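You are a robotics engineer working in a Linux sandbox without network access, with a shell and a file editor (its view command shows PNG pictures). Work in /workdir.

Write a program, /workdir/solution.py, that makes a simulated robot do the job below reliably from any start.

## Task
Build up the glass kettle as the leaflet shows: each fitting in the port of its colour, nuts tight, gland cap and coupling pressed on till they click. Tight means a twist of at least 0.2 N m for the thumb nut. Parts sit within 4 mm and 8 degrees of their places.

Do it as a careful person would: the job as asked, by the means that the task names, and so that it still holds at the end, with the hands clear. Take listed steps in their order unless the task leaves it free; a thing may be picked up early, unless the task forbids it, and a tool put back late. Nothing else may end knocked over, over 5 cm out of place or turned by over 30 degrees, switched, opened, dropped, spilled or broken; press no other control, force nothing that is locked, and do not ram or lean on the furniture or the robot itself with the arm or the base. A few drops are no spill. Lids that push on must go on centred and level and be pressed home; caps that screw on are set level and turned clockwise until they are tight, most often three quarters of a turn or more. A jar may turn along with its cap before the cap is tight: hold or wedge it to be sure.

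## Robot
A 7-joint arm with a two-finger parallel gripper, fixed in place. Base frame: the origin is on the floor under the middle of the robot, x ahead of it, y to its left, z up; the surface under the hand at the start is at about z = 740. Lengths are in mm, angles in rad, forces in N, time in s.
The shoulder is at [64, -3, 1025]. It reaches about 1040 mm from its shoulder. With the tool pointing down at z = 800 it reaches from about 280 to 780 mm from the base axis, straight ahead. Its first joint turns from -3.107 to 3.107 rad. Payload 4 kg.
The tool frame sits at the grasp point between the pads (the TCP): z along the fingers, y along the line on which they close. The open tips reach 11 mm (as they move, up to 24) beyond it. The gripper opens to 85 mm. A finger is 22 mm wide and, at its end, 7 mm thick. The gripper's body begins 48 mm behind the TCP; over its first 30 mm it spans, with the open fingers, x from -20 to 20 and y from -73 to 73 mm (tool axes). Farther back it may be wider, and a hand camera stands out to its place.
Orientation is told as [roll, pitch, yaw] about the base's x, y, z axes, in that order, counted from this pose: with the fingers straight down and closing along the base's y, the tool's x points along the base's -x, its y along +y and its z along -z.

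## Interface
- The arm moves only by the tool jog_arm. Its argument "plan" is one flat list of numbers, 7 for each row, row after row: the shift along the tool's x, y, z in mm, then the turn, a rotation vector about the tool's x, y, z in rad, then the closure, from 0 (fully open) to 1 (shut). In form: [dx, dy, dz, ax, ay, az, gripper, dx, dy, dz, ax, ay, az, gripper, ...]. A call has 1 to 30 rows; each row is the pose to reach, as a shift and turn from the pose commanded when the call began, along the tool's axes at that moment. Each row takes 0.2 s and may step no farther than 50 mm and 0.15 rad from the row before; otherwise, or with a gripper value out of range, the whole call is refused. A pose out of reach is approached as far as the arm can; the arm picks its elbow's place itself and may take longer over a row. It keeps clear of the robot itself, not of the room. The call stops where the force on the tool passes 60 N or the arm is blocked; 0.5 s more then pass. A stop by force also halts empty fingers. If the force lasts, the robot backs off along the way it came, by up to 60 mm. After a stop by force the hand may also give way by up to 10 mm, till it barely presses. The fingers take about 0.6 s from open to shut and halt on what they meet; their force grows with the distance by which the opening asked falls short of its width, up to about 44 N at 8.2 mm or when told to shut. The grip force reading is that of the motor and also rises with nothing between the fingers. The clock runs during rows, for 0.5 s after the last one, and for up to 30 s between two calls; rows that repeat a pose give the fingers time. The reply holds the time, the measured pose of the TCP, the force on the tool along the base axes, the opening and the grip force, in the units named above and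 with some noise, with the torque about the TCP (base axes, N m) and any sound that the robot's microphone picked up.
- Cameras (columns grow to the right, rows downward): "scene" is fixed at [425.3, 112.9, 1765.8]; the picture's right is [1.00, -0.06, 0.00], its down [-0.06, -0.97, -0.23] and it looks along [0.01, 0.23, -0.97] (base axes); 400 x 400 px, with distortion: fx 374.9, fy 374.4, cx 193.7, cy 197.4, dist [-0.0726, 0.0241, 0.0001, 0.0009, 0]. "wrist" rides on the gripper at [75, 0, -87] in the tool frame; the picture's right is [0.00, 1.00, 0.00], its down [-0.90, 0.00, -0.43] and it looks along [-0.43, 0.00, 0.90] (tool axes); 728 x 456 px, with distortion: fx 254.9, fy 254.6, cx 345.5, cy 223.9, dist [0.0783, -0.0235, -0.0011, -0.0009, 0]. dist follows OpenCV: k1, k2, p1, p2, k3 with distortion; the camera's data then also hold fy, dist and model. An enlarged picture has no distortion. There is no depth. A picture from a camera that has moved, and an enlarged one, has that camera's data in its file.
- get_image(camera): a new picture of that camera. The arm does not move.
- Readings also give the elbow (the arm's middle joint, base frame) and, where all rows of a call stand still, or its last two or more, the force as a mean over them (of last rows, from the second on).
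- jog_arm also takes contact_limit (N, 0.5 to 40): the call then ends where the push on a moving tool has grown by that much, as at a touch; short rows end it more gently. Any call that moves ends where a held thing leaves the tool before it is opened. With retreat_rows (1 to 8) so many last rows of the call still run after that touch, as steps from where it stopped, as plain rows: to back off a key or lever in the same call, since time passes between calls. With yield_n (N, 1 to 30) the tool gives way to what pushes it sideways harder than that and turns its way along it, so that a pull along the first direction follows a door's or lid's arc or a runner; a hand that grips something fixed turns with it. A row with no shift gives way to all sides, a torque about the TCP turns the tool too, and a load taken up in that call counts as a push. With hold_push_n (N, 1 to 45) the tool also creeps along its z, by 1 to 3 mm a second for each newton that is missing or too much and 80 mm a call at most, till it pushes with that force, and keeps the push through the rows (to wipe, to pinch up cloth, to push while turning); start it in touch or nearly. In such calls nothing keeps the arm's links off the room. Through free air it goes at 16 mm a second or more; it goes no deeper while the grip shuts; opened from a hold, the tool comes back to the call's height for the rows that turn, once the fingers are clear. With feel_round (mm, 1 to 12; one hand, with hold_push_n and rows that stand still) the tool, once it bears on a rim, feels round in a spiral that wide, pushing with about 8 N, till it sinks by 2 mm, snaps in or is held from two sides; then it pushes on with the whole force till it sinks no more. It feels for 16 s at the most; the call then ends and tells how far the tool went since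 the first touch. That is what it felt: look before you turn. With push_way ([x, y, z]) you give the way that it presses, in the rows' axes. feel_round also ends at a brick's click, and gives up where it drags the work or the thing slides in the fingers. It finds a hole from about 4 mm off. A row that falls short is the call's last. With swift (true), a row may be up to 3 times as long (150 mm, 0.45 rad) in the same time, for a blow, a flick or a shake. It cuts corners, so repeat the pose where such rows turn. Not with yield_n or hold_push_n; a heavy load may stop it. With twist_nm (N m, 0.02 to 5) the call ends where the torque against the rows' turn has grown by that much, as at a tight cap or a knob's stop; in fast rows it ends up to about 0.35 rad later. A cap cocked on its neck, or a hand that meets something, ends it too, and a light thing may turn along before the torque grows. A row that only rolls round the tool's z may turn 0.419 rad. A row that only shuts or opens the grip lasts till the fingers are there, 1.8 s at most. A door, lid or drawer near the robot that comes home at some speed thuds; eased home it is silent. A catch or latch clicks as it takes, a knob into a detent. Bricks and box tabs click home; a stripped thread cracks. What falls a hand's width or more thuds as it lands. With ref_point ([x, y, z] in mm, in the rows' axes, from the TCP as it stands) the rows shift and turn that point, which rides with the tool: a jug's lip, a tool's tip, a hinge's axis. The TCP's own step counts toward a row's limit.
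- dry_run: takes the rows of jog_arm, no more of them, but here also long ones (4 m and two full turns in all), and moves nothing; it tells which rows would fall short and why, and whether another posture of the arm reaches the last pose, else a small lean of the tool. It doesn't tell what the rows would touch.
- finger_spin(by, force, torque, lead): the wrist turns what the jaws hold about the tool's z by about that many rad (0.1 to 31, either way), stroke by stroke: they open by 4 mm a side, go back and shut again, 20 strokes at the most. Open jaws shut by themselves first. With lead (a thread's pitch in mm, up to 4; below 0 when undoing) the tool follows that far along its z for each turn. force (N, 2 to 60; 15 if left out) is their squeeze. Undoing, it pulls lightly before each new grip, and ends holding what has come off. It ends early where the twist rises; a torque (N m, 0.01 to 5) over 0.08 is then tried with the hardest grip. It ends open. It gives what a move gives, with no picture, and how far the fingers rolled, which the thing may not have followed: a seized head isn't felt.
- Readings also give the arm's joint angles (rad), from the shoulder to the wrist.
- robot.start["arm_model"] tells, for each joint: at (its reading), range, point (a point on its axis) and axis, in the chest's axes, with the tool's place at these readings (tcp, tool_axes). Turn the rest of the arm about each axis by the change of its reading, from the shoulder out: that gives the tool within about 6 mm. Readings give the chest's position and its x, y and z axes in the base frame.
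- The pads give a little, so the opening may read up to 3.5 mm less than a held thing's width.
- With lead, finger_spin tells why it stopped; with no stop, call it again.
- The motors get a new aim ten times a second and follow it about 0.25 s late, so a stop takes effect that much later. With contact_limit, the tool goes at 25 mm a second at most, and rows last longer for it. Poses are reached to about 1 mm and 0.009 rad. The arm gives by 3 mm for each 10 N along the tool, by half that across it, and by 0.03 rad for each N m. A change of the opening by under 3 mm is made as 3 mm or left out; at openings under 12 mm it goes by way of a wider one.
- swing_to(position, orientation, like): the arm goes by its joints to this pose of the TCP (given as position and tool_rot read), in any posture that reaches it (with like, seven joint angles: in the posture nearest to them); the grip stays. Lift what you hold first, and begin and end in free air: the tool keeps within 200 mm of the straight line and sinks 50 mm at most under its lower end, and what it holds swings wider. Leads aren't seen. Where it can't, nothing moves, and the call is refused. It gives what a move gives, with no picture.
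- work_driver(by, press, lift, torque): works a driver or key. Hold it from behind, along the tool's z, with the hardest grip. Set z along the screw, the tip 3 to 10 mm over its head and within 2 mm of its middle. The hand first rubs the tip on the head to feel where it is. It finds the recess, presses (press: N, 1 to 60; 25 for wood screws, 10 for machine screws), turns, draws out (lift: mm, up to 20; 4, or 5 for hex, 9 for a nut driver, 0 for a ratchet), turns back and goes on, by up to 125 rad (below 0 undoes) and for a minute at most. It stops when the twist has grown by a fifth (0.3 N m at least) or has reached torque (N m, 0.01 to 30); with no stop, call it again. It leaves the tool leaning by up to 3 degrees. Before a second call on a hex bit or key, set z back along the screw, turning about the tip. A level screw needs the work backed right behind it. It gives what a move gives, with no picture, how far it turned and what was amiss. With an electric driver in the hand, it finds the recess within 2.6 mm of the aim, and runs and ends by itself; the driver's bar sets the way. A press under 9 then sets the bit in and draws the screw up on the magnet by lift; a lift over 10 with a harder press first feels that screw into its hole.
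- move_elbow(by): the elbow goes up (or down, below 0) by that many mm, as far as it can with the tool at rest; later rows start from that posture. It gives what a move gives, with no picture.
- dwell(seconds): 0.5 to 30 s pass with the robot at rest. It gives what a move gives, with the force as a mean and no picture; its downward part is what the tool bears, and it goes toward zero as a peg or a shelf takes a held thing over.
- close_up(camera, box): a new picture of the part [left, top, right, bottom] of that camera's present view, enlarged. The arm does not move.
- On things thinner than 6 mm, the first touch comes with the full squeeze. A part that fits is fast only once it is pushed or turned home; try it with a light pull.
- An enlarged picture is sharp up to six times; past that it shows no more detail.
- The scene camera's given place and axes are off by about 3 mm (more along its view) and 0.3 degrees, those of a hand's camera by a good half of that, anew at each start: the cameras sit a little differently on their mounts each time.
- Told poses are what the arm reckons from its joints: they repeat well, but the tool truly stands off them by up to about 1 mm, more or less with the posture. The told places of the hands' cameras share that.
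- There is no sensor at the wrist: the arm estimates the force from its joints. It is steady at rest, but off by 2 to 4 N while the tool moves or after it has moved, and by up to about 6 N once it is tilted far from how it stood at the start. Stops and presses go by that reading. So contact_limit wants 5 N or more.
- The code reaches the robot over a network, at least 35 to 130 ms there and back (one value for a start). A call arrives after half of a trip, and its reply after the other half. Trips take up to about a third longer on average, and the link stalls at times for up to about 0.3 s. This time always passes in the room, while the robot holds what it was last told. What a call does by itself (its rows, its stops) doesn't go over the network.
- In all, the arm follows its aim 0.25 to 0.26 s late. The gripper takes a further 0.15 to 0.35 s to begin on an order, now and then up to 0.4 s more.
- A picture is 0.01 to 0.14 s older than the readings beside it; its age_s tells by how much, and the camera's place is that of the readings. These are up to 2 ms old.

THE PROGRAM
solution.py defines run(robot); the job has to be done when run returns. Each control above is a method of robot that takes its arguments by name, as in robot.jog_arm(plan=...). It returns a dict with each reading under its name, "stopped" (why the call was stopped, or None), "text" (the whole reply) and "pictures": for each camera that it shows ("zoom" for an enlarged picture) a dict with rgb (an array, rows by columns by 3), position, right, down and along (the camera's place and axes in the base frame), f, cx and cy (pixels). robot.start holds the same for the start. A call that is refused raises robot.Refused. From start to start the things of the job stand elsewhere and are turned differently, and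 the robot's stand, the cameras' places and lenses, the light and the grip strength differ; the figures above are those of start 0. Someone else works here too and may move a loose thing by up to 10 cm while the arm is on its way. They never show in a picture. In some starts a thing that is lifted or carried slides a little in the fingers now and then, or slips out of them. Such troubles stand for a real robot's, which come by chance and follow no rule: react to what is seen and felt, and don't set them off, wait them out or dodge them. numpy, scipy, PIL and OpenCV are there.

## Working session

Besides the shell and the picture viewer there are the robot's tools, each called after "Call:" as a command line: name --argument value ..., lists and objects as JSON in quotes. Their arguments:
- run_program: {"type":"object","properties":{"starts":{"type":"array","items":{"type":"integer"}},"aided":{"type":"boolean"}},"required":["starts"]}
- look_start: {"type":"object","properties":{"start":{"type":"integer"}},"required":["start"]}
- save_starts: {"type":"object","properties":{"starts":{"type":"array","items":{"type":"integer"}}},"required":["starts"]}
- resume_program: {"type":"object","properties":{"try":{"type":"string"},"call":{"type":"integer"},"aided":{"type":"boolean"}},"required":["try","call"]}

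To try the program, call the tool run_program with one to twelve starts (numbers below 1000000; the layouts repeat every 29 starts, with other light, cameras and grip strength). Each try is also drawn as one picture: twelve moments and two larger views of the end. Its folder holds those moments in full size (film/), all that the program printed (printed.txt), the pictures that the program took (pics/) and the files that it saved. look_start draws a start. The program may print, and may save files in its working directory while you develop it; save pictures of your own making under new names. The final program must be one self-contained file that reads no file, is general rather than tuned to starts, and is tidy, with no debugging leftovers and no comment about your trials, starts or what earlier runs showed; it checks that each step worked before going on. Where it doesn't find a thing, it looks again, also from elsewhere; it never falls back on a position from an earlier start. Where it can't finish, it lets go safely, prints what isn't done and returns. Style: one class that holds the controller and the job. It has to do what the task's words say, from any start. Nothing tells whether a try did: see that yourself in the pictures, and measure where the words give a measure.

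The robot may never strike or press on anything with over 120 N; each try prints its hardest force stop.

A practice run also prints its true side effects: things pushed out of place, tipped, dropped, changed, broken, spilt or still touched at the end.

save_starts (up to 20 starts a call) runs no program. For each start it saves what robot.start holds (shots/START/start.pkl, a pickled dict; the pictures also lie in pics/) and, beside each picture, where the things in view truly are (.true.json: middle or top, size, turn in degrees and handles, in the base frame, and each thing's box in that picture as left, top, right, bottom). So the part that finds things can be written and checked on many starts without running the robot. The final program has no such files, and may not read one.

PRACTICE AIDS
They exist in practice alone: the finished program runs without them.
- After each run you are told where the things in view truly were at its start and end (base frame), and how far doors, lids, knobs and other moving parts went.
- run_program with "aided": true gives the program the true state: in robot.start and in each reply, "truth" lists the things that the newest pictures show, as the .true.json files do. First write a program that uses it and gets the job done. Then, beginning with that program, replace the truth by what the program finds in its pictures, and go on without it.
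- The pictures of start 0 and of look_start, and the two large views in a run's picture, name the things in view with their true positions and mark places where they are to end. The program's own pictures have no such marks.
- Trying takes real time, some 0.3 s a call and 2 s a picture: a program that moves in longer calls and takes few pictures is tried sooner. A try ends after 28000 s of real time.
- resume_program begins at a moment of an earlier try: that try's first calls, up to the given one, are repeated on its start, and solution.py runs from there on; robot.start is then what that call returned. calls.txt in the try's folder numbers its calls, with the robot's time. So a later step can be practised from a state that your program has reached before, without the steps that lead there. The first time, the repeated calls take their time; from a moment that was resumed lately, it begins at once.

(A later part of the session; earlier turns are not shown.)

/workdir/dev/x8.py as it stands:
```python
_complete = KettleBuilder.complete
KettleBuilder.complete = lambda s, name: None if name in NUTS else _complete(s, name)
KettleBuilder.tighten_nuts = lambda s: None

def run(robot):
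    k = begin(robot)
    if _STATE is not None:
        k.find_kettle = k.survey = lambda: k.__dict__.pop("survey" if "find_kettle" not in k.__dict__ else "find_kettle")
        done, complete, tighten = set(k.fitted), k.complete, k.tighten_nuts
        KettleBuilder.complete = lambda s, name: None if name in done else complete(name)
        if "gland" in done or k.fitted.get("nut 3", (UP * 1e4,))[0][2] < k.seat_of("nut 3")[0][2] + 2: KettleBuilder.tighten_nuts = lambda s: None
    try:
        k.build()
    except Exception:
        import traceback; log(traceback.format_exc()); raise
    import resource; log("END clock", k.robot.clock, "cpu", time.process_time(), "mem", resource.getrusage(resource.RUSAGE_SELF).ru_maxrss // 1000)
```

```bash
cd /workdir && ls && wc -l dev/[a-h]_*.py dev/devhooks.py dev/x5.py dev/x8.py && cat dev/devhooks.py dev/x5.py && diff dev/x5.py dev/x8.py
```

```text
L
S
build.py
dev
dev_ctx2
dev_ctx3
dev_ctx4
ed.py
log.txt
mont.py
pics
runs
shots
solution.py
start0
truth.py
zm.py
    90 dev/a_geom.py
   128 dev/b_models.py
   379 dev/c_vision.py
   231 dev/d_find.py
   159 dev/e_scenery.py
   263 dev/f_arm.py
   203 dev/g_look.py
   421 dev/h_job.py
   114 dev/devhooks.py
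    13 dev/x5.py
    16 dev/x8.py
  2017 total
import pickle, time
_LOG = open("log.txt", "w")
np.set_printoptions(suppress=True, linewidth=250, precision=2)
_T0 = time.time()
def log(*a):
    _LOG.write(" ".join(map(str, a)) + "\n"); _LOG.flush()
class _Spy:
    def __init__(s, r):
        s.r, s.start, s.Refused, s.n, s.clock, s.truth = r, r.start, r.Refused, 0, 0, None
    def __getattr__(s, name):
        def call(**kw):
            s.n += 1
            try:
                r = getattr(s.r, name)(**kw)
            except s.r.Refused as e:
                log("  #%d" % s.n, name, "REFUSED", e); raise
            s.clock = r.get("clock", s.clock)
            if r.get("truth"): s.truth = r["truth"]
            if name == "close_up":
                log("  #%d pic" % s.n, kw["box"]); return r
            if name == "get_image": return r
            extra = {k: v for k, v in r.items() if k not in ("clock", "position", "tool_rot", "contact_force", "ft_torque", "width", "grasp_force", "joint angles", "elbow", "chest position", "chest axes", "text", "stopped", "pictures", "truth", "joints allow a turn about the tool's z of", "mean force") and not k.startswith("stopped in")}
            opts = {k: v for k, v in kw.items() if k not in ("plan", "position", "orientation", "like")}
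            log("  #%d t%.0f r%.0f" % (s.n, s.clock, time.time() - _T0), name[:5], len(kw.get("plan", [])) // 7, opts or "", "p", r.get("position"), r.get("tool_rot"), "f", r.get("contact_force"), "tz", r.get("ft_torque")[2], "w", r.get("width"), r.get("grasp_force"), "q3 %.1f" % r["joint angles"][2], (r["stopped"] or "").replace("the force on the tool changed by as much as was asked; the commanded pose now lies on the row's line, as far along as the tool got", "TOUCH"), extra or "")
            return r
        return call
def keep(name, view):
    v = {k: view[k] for k in ("gains", "f", "width", "centre", "eye", "axes", "tool") if k in view}
    v["jpg"] = cv2.imencode(".jpg", np.clip(view["rgb"], 0, 255).astype(np.uint8), [cv2.IMWRITE_JPEG_QUALITY, 97, cv2.IMWRITE_JPEG_SAMPLING_FACTOR, cv2.IMWRITE_JPEG_SAMPLING_FACTOR_444])[1]
    pickle.dump(v, open(name + ".pkl", "wb"))
import base64, zlib
def rv(R): return np.degrees(turn_of(R))
def dpose(a, b): return "d %s tilt %.1f" % (b[0] - a[0], np.degrees(angle_between(a[1][:, 2], b[1][:, 2])))
def save(k, tag):
    d = {a: b for a, b in k.__dict__.items() if a not in ("robot", "_last")}; d["lens"] = dict(d["lens"], rgb=np.zeros(d["lens"]["rgb"].shape, np.uint8))
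    d["scenery"] = np.float32(d["scenery"]); pickle.dump((k.robot.n, d), open("state_%03d_%s.pkl" % (k.robot.n, tag.replace(" ", "")), "wb"))
    log("== state", k.robot.n, tag)
def begin(robot):
    robot = _Spy(robot)
    if _STATE is None: return KettleBuilder(robot)
    k = KettleBuilder.__new__(KettleBuilder); robot.n, d = pickle.loads(zlib.decompress(base64.b64decode(_STATE)))
    k.__dict__.update(d); k.robot = robot
    if "position" in robot.start: k.note(robot.start)
    return k
_print = print
def print(*a):
    import sys, traceback
    log("!!", *a); _print(*a)
    if sys.exc_info()[0] not in (None, LookupError, RuntimeError): log(traceback.format_exc())
def _wrap(name, after):
    f = getattr(KettleBuilder, name, None)
    if f is None: return
    def g(self, *a, **kw):
        t = time.process_time(); held = self.held and dict(self.held); r = f(self, *a, **kw); after(self, r, held, time.process_time() - t, *a, **kw); return r
    setattr(KettleBuilder, name, g)
def _pic(k, v, held, t, *a, **kw):
    keep("v%03d" % k.robot.n, v); v["n"] = k.robot.n; k._last = v
def _fits(shape, pose, views):
    pickle.dump((shape, pose, [v.get("n") for v in views]), open("fit%03d_%s.pkl" % (views[-1].get("n", 0), shape), "wb"))
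_NAMES={'stirrer':'paddle stirrer','ring':'seal ring','plate':'head plate','gland':'stirrer gland','pocket':'thermometer pocket','thermometer':'stem thermometer','funnel':'dropping funnel','stopper':'funnel stopper','condenser':'coil condenser','nozzle':'vacuum nozzle','cap':'gland cap','coupling':'stirrer coupling','nut':'thumb nut'}
def _true(k, shape, pose):
    T = k.robot.truth
    T = T.get("things", T.get("zoom", [])) if isinstance(T, dict) else T
    T = [t for t in T or [] if t.get("name") == _NAMES.get(shape)]
    if not T: return ""
    c = middle_of(shape, pose) + (pose[1] @ [0, 11, 0] if shape == "plate" else 0); t = min(T, key=lambda t: np.linalg.norm(c - t["centre"]))
    return "ERR %s %.0f" % ((c - t["centre"]).round(1), np.degrees(tilt_of(pose)) - t.get("tilt", 0))
def _like(shape, pose, views):
    return likeness(shape, pose[0][None], pose[1][None, :, 2], views)[0]
def _meas(k, r, held, t, name, pose, views, *a, **kw):
    if _QUIET: return
    K = k.fitted["kettle"]
    log("MEASURE", views[-1].get("n"), name, dpose(pose, r[0]), "rel", placed(inverse(K), r[0][0]), "tiltabs %.1f" % np.degrees(tilt_of(r[0])), "support %.2f" % r[1], _true(k, shape_of(name), r[0])); _fits(shape_of(name), r[0], views)
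def _held(k, r, held, t, *a, **kw):
    pose = compose(k.tool, k.held["pose"]); sh = shape_of(held["name"]); g = placed(inverse(held["pose"]), UP * 16)
    sup = fit(sh, pose, [k._last], [1e-3] * 3 + [1e-5] * 3, 0, 0.4, 0.4)[1]
    log("HELD", k._last["n"], held["name"], placed(k.held["pose"], g) - UP * 16, rv(k.held["pose"][1] @ held["pose"][1].T), "support %.2f cpu %.1f" % (sup, t), _true(k, sh, pose), "was", _true(k, sh, compose(k.tool, held["pose"]))); _fits(sh, pose, [k._last])
def _plan(k, r, held, t, name, *a, **kw):
    log("PLAN", name, r and "cost %.2f on %s lean %.0f pickz %.2f open %.0f rel %.0f short %d" % (r["cost"], r["on"][0], np.degrees(np.arccos(-r["on"][1][2, 2])), (k.loose[name][1] @ r["on"][1])[2, 2], r["opening"], r["release"], r["short"]), "cpu %.1f" % t)
def _ident(k, r, held, t, *a, **kw):
    log("IDENT cpu %.0f" % t, {n: (middle_of(shape_of(n), p).round().astype(int).tolist(), int(np.degrees(tilt_of(p)))) for n, p in k.loose.items()})
def _ins(k, r, held, t, name, plan):
    log("INSERT", name, r, compose(k.tool, k.held["pose"])[0] - k.seat_of(name)[0])
_wrap("picture", _pic); _wrap("measure", _meas); _wrap("measure_held", _held); _wrap("plan", _plan); _wrap("identify", _ident); _wrap("insert", _ins)
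def _judge(k, r, held, t, name, pose, views):
    if not _QUIET: log("JUDGE", name, [v["n"] for v in views], middle_of(shape_of(name), r[1]).round(), "tilt %.0f" % np.degrees(tilt_of(r[1])), "merit %.2f" % r[0])
    with open("judged.pkl", "ab") as f: pickle.dump((name, pose, [v["n"] for v in views], r), f)
_wrap("judge", _judge)
_wrap("candidates", lambda k, r, h, t, *a: log("CANDS cpu %.0f" % t, len(r)))
_wrap("snap", lambda k, r, h, t: log("SNAP", k.clicked, k.force))
_wrap("check", lambda k, r, h, t, name, *a: log("CHECK", name, r and round(r, 2)))
_wrap("screw", lambda k, r, h, t, name, *a: log("SCREW", name, a, r))
_wrap("press", lambda k, r, h, t, name, *a: log("PRESS", name, k.clicked))
_wrap("lying_on", lambda k, r, h, t, name: r and log("LYING ON", name, r))
_wrap("complete", lambda k, r, h, t, name: save(k, name))
_wrap("tighten_nuts", lambda k, r, h, t: save(k, "tight"))
_wrap("survey", lambda k, r, h, t: (log("SURVEY cpu %.0f" % t, len(k.scenery), len(k.bare_spots)), save(k, "survey")))
_wrap("find_kettle", lambda k, r, h, t: log("KETTLE", k.fitted["kettle"][0], rv(k.fitted["kettle"][1]), k.mount * [1, 1, 1, 1e3, 1e3, 1e3]))
_QUIET = []
def _quiet(name):
    f = getattr(KettleBuilder, name)
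    def g(self, *a):
        if name == "identify" and "plate" not in self.fitted and not self.loose and len(a[0]) > 5: pickle.dump((self.fitted["kettle"], self.mount, [v["n"] for v in a[0]], self.base), open("tour.pkl", "wb"))
        _QUIET.append(1)
        try: return f(self, *a)
        finally: _QUIET.pop()
    setattr(KettleBuilder, name, g)
_quiet("identify"); _quiet("judge_in")
_TOTAL = []
def _limit(k, r, held, t):
    _TOTAL.append(1)
    if k.setbacks >= _MAX or len(_TOTAL) >= 2 * _MAX: raise RuntimeError("dev limit")
_MAX = 3
_wrap("recover", _limit)

def run(robot):
    k = begin(robot)
    if _STATE is not None:
        k.find_kettle = k.survey = lambda: k.__dict__.pop("survey" if "find_kettle" not in k.__dict__ else "find_kettle")
        done, complete, tighten = set(k.fitted), k.complete, k.tighten_nuts
        KettleBuilder.complete = lambda s, name: None if name in done else complete(name)
        if "gland" in done or k.fitted.get("nut 3", (UP * 1e4,))[0][2] < k.seat_of("nut 3")[0][2] + 2: KettleBuilder.tighten_nuts = lambda s: None
    try:
        k.build()
    except Exception:
        import traceback; log(traceback.format_exc()); raise
    import resource; log("END clock", k.robot.clock, "cpu", time.process_time(), "mem", resource.getrusage(resource.RUSAGE_SELF).ru_maxrss // 1000)
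0a1,3
> _complete = KettleBuilder.complete
> KettleBuilder.complete = lambda s, name: None if name in NUTS else _complete(s, name)
> KettleBuilder.tighten_nuts = lambda s: None
```

```bash
cd /workdir && cat dev/h_job.py
```

```text
    # ------------------------------------------------------------ planning a grip

    def seat_of(self, name):
        """The pose in which a part is fitted."""
        host, place = JOB[name][:2]
        return placed(self.fitted[host], place), self.fitted["kettle"][1]

    def hindrance(self, tool, width, points):
        """The drawback of coming down to a pose with the open hand, for want of room, and the opening to have."""
        shut = hand_boxes(width)
        if height_of(tool, shut) < 1.5 or height_of(tool, shut[8:]) < 8:
            return np.inf, OPEN
        local = (points - tool[0]) @ tool[1]
        near = local[np.abs(local - [0, 0, -10]).max(1) < 125]
        shut_gap = gap_between(shut[:8], near)
        body = gap_between(shut[8:], local) if shut_gap > 1 else 0.0
        for opening, drawback in ((width + 22, 0.0), (width + 14, 0.1), (width + 8, 0.4)) if body > 4 else ():
            boxes = hand_boxes(opening)
            gap = gap_between(boxes[:8], near)
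            if gap > (0.5 if drawback > 0.1 else 2.5):
                if all(gap_between(boxes, local - height * tool[1][2]) > 0.5 for height in (20, 45)):
                    return drawback + 0.3 / min(gap, shut_gap) + 3 / body, opening
        return np.inf, OPEN

    def plan(self, name, goals, way=0, drop=0, ignoring=None):
        """The best grip that takes a loose part to one of the goals from so far above it, or None.

        The hand may let go of the part up to drop above the goal.
        """
        shape, pose, points = shape_of(name), self.loose[name], self.obstacles(name, ignoring)
        start = np.arctan2(pose[1][2, 1], pose[1][2, 0]) if abs(pose[1][2, 2]) < 0.95 else 0.0
        rolls = [(roll, rolled(pose, roll)) for roll in start + np.arange(24) * np.pi / 12]
        choices = []
        for grip in grips_of(shape):
            if compose(goals[0], grip["tool"])[1][2, 2] < 0.05 and not (way and grip["blind"]):
                boxes, tools = hand_boxes(grip["width"]), [(roll, compose(at, grip["tool"])) for roll, at in rolls]
                choices += [(grip, roll, tool) for roll, tool in tools if tool[1][2, 2] < -0.3 and height_of(tool, boxes) > 1.5]
        if not choices:
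            return None
        costs = self.awkwardness([tool for _, _, tool in choices], 60)
        costs += [grip["drawback"] + abs(tool[1][2, 1]) + 0.3 * (1 + tool[1][2, 2]) for grip, _, tool in choices]
        costs += self.random.uniform(0, 0.2 * self.setbacks, len(costs))
        best, endings = {"cost": np.inf}, {}
        for k in np.argsort(costs):
            grip, roll, tool = choices[k]
            if costs[k] + 0.25 >= best["cost"]:
                break
            key = (id(grip), roll * (name == "plate"))
            if key in endings and costs[k] + endings[key][0] >= best["cost"]:
                continue
            hindrance, opening = self.hindrance(tool, grip["width"], points)
            if costs[k] + hindrance >= best["cost"]:
                continue
            if key not in endings:
                endings[key] = self.ending(grip, [rolled(goal, key[1]) for goal in goals], way, drop, points)
            cost = costs[k] + hindrance + endings[key][0]
            if cost < best["cost"]:
                best = {"cost": cost, "on": compose(rolled((np.zeros(3), np.eye(3)), roll), grip["tool"]),
                        "width": grip["width"], "opening": opening, **endings[key][1]}
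        return best if "on" in best else None

    def awkwardness(self, tools, height):
        """How awkward each tool pose and the one so far above it are for the arm."""
        return self.postures(tools + [above(tool, height) for tool in tools])[1].reshape(2, -1).mean(0)

    def ending(self, grip, goals, way, drop, points):
        """The drawback and the details of the best way to bring a part in this grip to one of the goals."""
        tools = [compose(goal, grip["tool"]) for goal in goals]
        costs = self.awkwardness(tools, way + 70) + self.random.uniform(0, 0.2 * self.setbacks, len(tools))
        best = (np.inf, {})
        for short in np.arange(0, drop + 1, 4):
            for k in np.argsort(costs):
                if costs[k] + 0.04 * short + 0.1 >= best[0]:
                    break
                hindrance, opening = self.hindrance(above(tools[k], short), grip["width"], points)
                if costs[k] + 0.04 * short + hindrance < best[0]:
                    best = (costs[k] + 0.04 * short + hindrance,
                            {"goal": goals[k], "end": tools[k], "short": short, "release": opening})
        return best

    def plan_fitting(self, name, ignoring=None):
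        seats = [rolled(self.seat_of(name), angle) for angle in np.arange(1 if name == "plate" else 24) * np.pi / 12]
        way, safe = JOB[name][2:4]
        return self.plan(name, seats, way, min(safe - 3, 12) * (name in SLIM), ignoring)

    def plan_laying(self, name):
        """A plan that lays a loose part on a free spot within easy reach, or None."""
        shape, points = shape_of(name), np.vstack([self.obstacles(name), self.loose[name][0]])
        spots = self.bare_spots[np.linalg.norm(self.bare_spots - self.fitted["kettle"][0], axis=1) < 330]
        room = cKDTree(points[:, :2]).query(spots[:, :2])[0]
        merit = np.minimum(room, 110) - 0.4 * np.maximum(np.abs(np.linalg.norm((spots - self.base)[:, :2], axis=1) - 500) - 80, 0)
        for lying in (True,) if shape in SLIM else (False, True):
            for spot in spots[np.argsort(-merit)[:20:5]]:
                goals = [resting_pose(shape, spot, direction, lying) for direction in np.arange(16) * np.pi / 8]
                goals = [goal for goal in goals if gap_between(box_of(shape), placed(inverse(goal), points)) > 12]
                plan = goals and self.plan(name, goals)
                if plan:
                    return plan

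    def lying_on(self, name):
        """The loose parts that lie on this one or stand within it."""
        own = placed(self.loose[name], surface_of(shape_of(name)))
        if name == "ring":
            own = np.vstack([own, (own + self.loose[name][0]) / 2, self.loose[name][0]])
        tree, others = cKDTree(own[:, :2]), []
        for other, pose in self.loose.items():
            points = placed(pose, surface_of(shape_of(other)))
            distance, nearest = tree.query(points[:, :2])
            close = distance < 3
            if other != name and close.sum() > 3 and np.mean(points[close, 2] - own[nearest[close], 2]) > 3:
                others.append(other)
        return others

    # ------------------------------------------------------------ taking and laying down

    def take(self, name, plan):
        """Measures a loose part closely and picks it up; returns False if it turns out to need another grip."""
        shape, expected = shape_of(name), compose(self.loose[name], plan["on"])
        self.opening = plan["opening"]
        outline = placed(self.loose[name], surface_of(shape))
        self.measure_loose(name, self.views_round(above(expected, 65), outline, 20, shape in SLIM))
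        pose = self.loose[name]
        tool = compose(pose, plan["on"])
        tool = above(tool, max(1.6 - height_of(tool, hand_boxes(plan["width"])), 0))
        hindrance, opening = self.hindrance(tool, plan["width"], self.obstacles(name))
        if not np.isfinite(hindrance):
            if np.linalg.norm(tool[0] - expected[0]) > 2.5 or np.linalg.norm(turn_of(tool[1] @ expected[1].T)) > 0.06:
                return False
            opening = plan["opening"]
        self.opening = opening
        self.move(above(tool, 40))
        self.lower(above(tool, 8), tool)
        if self.tool[0][2] > tool[0][2] + 3:
            self.miss(name)
            raise LookupError(f"the fingers can't get round the {name}")
        self.set_opening(plan["width"] - 9)
        if not -4 < self.width - plan["width"] < 2.5:
            self.miss(name)
            raise LookupError(f"the fingers missed the {name}")
        origin, axes = compose(inverse(self.tool), self.loose.pop(name))
        origin[1] = inverse(plan["on"])[0][1]
        self.held = {"name": name, "pose": (origin, frame(axes[:, 2] * [1, 0, 1], axes[:, 0])), "width": self.width,
                     "from": pose, "opening": opening}
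        self.rise(40, step=10)
        return True

    def lower(self, *tools):
        """Takes the hand down through these poses until it bears on something, giving way to pushes from the side."""
        aside = np.zeros(3)
        for position, axes in tools:
            while self.tool[0][2] > position[2] + 1:
                before, force = self.tool[0][2], self.force
                step = 5 if before > position[2] + 14 else 2.5
                if not self.move((position + aside, axes), step=step, contact_limit=7.0)["stopped"]:
                    break
                push, gained = (self.force - force) * [1, 1, 0], before - self.tool[0][2]
                if np.linalg.norm(push) > 5:
                    aside += GIVE * push
                    self.move((self.tool[0] + GIVE * push, self.tool[1]))
                if gained < 2:
                    return

    def push_down(self, force, **options):
        """Pushes straight down with a force, from where the hand is."""
        rows = np.zeros((1 if options else 5, 6))
        return self.jog(rows, hold_push_n=force, push_way=(-self.tool[1][2]).tolist(), **options)

    def snap(self):
        """Pushes down harder and harder until something has clicked."""
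        for force in (15.0, 25.0, 35.0, 45.0):
            if not self.clicked:
                self.push_down(force)
        if not self.clicked:
            self.jog([(*(-2.4 * self.tool[1][2]), 0, 0, 0)] * 3, contact_limit=20.0)

    def tool_for(self, goal, near, keyed=False):
        """The tool's pose that puts the held part at a goal; unless that is keyed, turned about like the one near."""
        axes = goal[1] if keyed else frame(goal[1][:, 2], (near[1] @ self.held["pose"][1])[:, 0])
        return compose((goal[0], axes), inverse(self.held["pose"]))

    def let_go(self, opening):
        """Opens the fingers and draws them back."""
        self.held = None
        self.set_opening(opening)
        self.move((placed(self.tool, -35 * UP), self.tool[1]), step=10)

    def lay_down(self, goal, near, opening):
        """Lays the held part down at a pose on the bench."""
        tool = self.tool_for(goal, near)
        self.travel(above(tool, 45))
        self.lower(above(tool, 8), above(tool, -2))
        self.loose[self.held["name"]] = compose(self.tool, self.held["pose"])
        self.let_go(opening)

    def lay_aside(self, name):
        """Moves a loose part to a free spot; returns whether there was a way to."""
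        plan = self.plan_laying(name)
        if plan and self.take(name, plan):
            self.lay_down(plan["goal"], plan["end"], plan["release"])
        return bool(plan)

    def make_way_for(self, name):
        """Helps a part that no grip takes to its seat: moves it, or a neighbour, or looks at it anew."""
        if self.lay_aside(name):
            return
        middle = middle_of(shape_of(name), self.loose[name])
        distances = {other: np.linalg.norm(middle_of(shape_of(other), pose) - middle) for other, pose in self.loose.items()}
        for other in sorted(distances, key=distances.get)[1:4]:
            if self.plan_fitting(name, ignoring=other) and self.lay_aside(other):
                return
        self.scenery = self.scenery[np.linalg.norm(self.scenery - middle, axis=1) > 15 * self.setbacks]
        self.miss(name)
        raise LookupError(f"there is no way to take the {name}")

    # ------------------------------------------------------------ fitting

    def line_up(self, name, plan):
        """Brings the held part over its seat and measures both.

        Returns the seat, and how far aside of it the way in begins.
        """
        shape, (host, place, way) = shape_of(name), JOB[name][:3]
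        seat, views = self.seat_of(name), []
        if self.step_aside(above(plan["end"], way + 28)):
            views.append(self.picture(seat[0] + way * UP, 100 if host == "kettle" and shape != "nut" else 60))
            self.measure_held()
        self.travel(above(self.tool_for(seat, plan["end"], shape == "plate"), way + 28))
        if not views:
            self.measure_held()
        views.append(self.picture(seat[0] + way * UP, 100 if host == "kettle" and shape != "nut" else 60))
        if shape == "nut":
            seat, support = self.measure("stud", seat, views, 2.0, 0.05, within="kettle")
        elif shape == "coupling":
            seat, support = self.measure_shaft(views, 2.5)
        else:
            pose, support = self.measure(host, self.fitted[host], views, 3.0, 0.5, roll=0.01)
            seat = (placed(pose, place), pose[1] if shape == "plate" else seat[1])
            if support > 0.2 and host in ("kettle", "plate"):
                self.shift_kettle(host, pose)
        if support < 0.2:
            self.strayed = True
            raise LookupError(f"the {host} isn't where it was")
        if shape == "gland":
            self.measure_shaft(views, 4.0)
        entry = placed(self.fitted["stirrer"], 180 * UP) if shape in ("plate", "gland") else seat[0]
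        return standing(seat), (entry - seat[0]) * [1, 1, 0]

    def insert(self, name, plan):
        """Lowers the held part into its seat, feeling for the way in if it catches; returns whether it is in."""
        way, safe, rest = JOB[name][2:]
        seat, aside = self.line_up(name, plan)
        tool, end = self.tool_for(seat, plan["end"], name == "plate"), rest + plan["short"]
        entry = (tool[0] + aside, tool[1])
        path = [above(entry, way + 3), above(entry, way - 6), above(tool, max(way - 16, end)), above(tool, end + 6),
                above(tool, end if plan["short"] else end - 5)]
        self.move(above(entry, way + 12))
        self.clicked = False
        for feeling in (False, True, True):
            if feeling:
                self.push_down(16.0, feel_round=4.0)
                path = [(position + (self.tool[0] - position) * [1, 1, 0], axes) for position, axes in path]
            if self.tool[0][2] > tool[0][2] + end + 3:
                self.lower(*path)
            if self.tool[0][2] < tool[0][2] + safe:
                if self.tool[0][2] > tool[0][2] + end + 2 and name not in NUTS:
                    self.push_down(16.0)
                return True
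        self.rise(way + 20 - self.tool[0][2] + tool[0][2], step=8)
        return False

    def press(self, name):
        """Presses a fitted part home with the finger tips."""
        top = placed(self.fitted[name], length_of(name) * UP)
        self.opening = 13.0 if name in ("gland", "cap", "funnel", "condenser") else 0.0
        points, yaw = self.obstacles(name, "stirrer"), azimuth(top - self.base) + np.pi
        tools = [(top + finger_reach(self.opening) * UP, tool_down(yaw + angle)) for angle in np.linspace(-1.6, 1.6, 13)]
        costs = self.awkwardness(tools, 50) + [3 / max(self.room_at(above(tool, -5), points), 0.1) for tool in tools]
        tool = tools[np.argmin(costs + 0.05 * np.abs(np.arange(13) - 6))]
        self.travel(above(tool, 40))
        self.lower(above(tool, 26), above(tool, 5), above(tool, -8))
        if name in SNAPPING:
            self.snap()
        else:
            self.push_down(20.0 + 10 * min(self.setbacks, 2))
        self.rise(55, step=10)

    def check(self, name, height=0.0):
        """Measures a part that should stand so high over its seat; returns by how much more it stands, or None."""
        shape, seat = shape_of(name), self.seat_of(name)
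        expected = above(seat, height)
        outline = placed(expected, surface_of(shape))
        views = self.look_down_on(outline[outline[:, 2] > self.fitted["kettle"][0][2] + 95], 20)
        if shape == "stirrer":
            self.fitted[name] = seat
            top, support = self.measure_shaft(views, 11.0, 0.5)
            return top[0][2] - seat[0][2] - SHAFT_FOOT if support > 0.35 else None
        tilt = 0.03 if shape in ("ring", "plate", "funnel", "condenser") else 0.0005
        pose, support = self.measure(name, expected, views, 2.0, 6.0, tilt)
        if support < 0.35 or np.linalg.norm((pose[0] - seat[0])[:2]) > 3.5 or tilt_of(pose) > 0.06:
            return None
        self.fitted[name] = pose
        if shape == "plate":
            self.fitted["stirrer"] = self.seat_of("stirrer")
            self.measure_shaft(views, 5.0)
        return pose[0][2] - expected[0][2]

    def fit_part(self, name):
        """Makes one attempt to get a part into its seat, or clears the way for one; returns whether the part sits."""
        if name not in self.loose:
            self.look_for(name)
        if any(self.lay_aside(other) for other in self.lying_on(name)):
            return False
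        plan = self.plan_fitting(name)
        if not plan:
            self.make_way_for(name)
            return False
        if not self.take(name, plan):
            return False
        if not (self.insert(name, plan) or self.insert(name, plan)):
            raise LookupError(f"the {name} doesn't go in")
        if name in SNAPPING:
            self.snap()
        self.fitted[name] = compose(self.tool, self.held["pose"])
        self.let_go(plan["release"])
        if name in SNAPPING and not self.clicked:
            self.press(name)
        proud = self.check(name, JOB[name][4] * (name in NUTS))
        if proud is not None and proud > 2.5 and name not in ("ring", "stirrer", "plate") + NUTS:
            self.press(name)
            proud = self.check(name)
        if proud is None or abs(proud) > 3:
            self.strayed = True
            raise LookupError(f"the {name} doesn't sit in its place")
        return True

    def screw(self, name, most, twist):
        """Turns a nut clockwise by at most an angle; returns whether it resisted a fresh stroke with this twist (N m)."""
        foot, lowest = self.fitted[name][0], self.seat_of(name)[0][2]
        self.opening = 36.0
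        tool = (foot + 29.5 * UP, tool_down(azimuth(foot - self.base) + np.pi))
        self.travel(above(tool, 30))
        self.lower(tool)
        tight = False
        while most > 0.3 and not tight:
            self.roll(self.joints[6] - 2.0)
            self.move((foot + 29.5 * UP, frame(-UP, self.tool[1][:, 0])))
            self.set_opening(15)
            if abs(self.width - 25.5) > 3:
                raise RuntimeError(f"the {name} isn't on its stud")
            angle, before = min(max(most, 2.0), 4.0), self.tool[1]
            lead = min(THREAD_PITCH / (2 * np.pi), max(foot[2] - lowest, 0) / angle)
            if self.roll(angle, lead * angle, twist_nm=twist)["stopped"]:
                angle = wrap(turn_of(before.T @ self.tool[1])[2] - 2) + 2
                tight = angle < 1.5
            foot, most = foot - lead * angle * UP, most - angle
            self.set_opening(36)
        self.fitted[name] = (foot, self.fitted[name][1])
        self.rise(35, step=15)
        return tight

    def tighten_nuts(self):
        """Runs all nuts down onto the plate, then tightens them in turn, twice round."""
        for name in NUTS:
            left = self.fitted[name][0][2] - self.seat_of(name)[0][2]
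            self.screw(name, (left - 0.6) / THREAD_PITCH * 2 * np.pi, 0.5)
        for most in (16.0, 4.0):
            for name in NUTS:
                if not (self.screw(name, most, 0.3) or self.screw(name, 12.0, 0.22)):
                    raise RuntimeError(f"the {name} doesn't come tight")
        for name in NUTS:
            proud = self.check(name)
            if proud is None or proud > 2.5:
                raise RuntimeError(f"the {name} isn't down on the plate")

    # ------------------------------------------------------------ the job

    def recover(self):
        """After a setback: puts back what the hand holds, and draws it clear."""
        if self.held:
            self.lay_down(self.held["from"], compose(self.held["from"], inverse(self.held["pose"])), self.held["opening"])
        else:
            self.set_opening(max(self.width + 8, 40))
            self.rise(40, contact_limit=15.0)
        if self.strayed:
            self.strayed = False
            self.follow_kettle()

    def complete(self, name):
        """Fits a part, trying again after setbacks."""
        self.setbacks, troubled = 0, False
        for _ in range(10):
            try:
                if troubled:
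                    self.recover()
                troubled = False
                if self.fit_part(name):
                    return
            except LookupError as setback:
                print(f"Trying again: {setback}.")
                self.setbacks, troubled = self.setbacks + 1, True
                if name in self.fitted:
                    self.loose[name] = self.fitted.pop(name)
        raise RuntimeError(f"the {name} can't be fitted")

    def build(self):
        try:
            self.find_kettle()
            self.survey()
            if any(name in SLIM for name in self.unseen()):
                self.setbacks += 1
                self.survey()
            for name in JOB:
                self.complete(name)
                if name == NUTS[-1]:
                    self.tighten_nuts()
            print("The kettle is built up.")
        except (RuntimeError, LookupError, self.robot.Refused) as trouble:
            print(f"Stopped: {trouble}. Not fitted: {', '.join(name for name in JOB if name not in self.fitted)}.")
            with contextlib.suppress(LookupError, self.robot.Refused):
                self.recover()
        self.rise(60, contact_limit=15.0)
```

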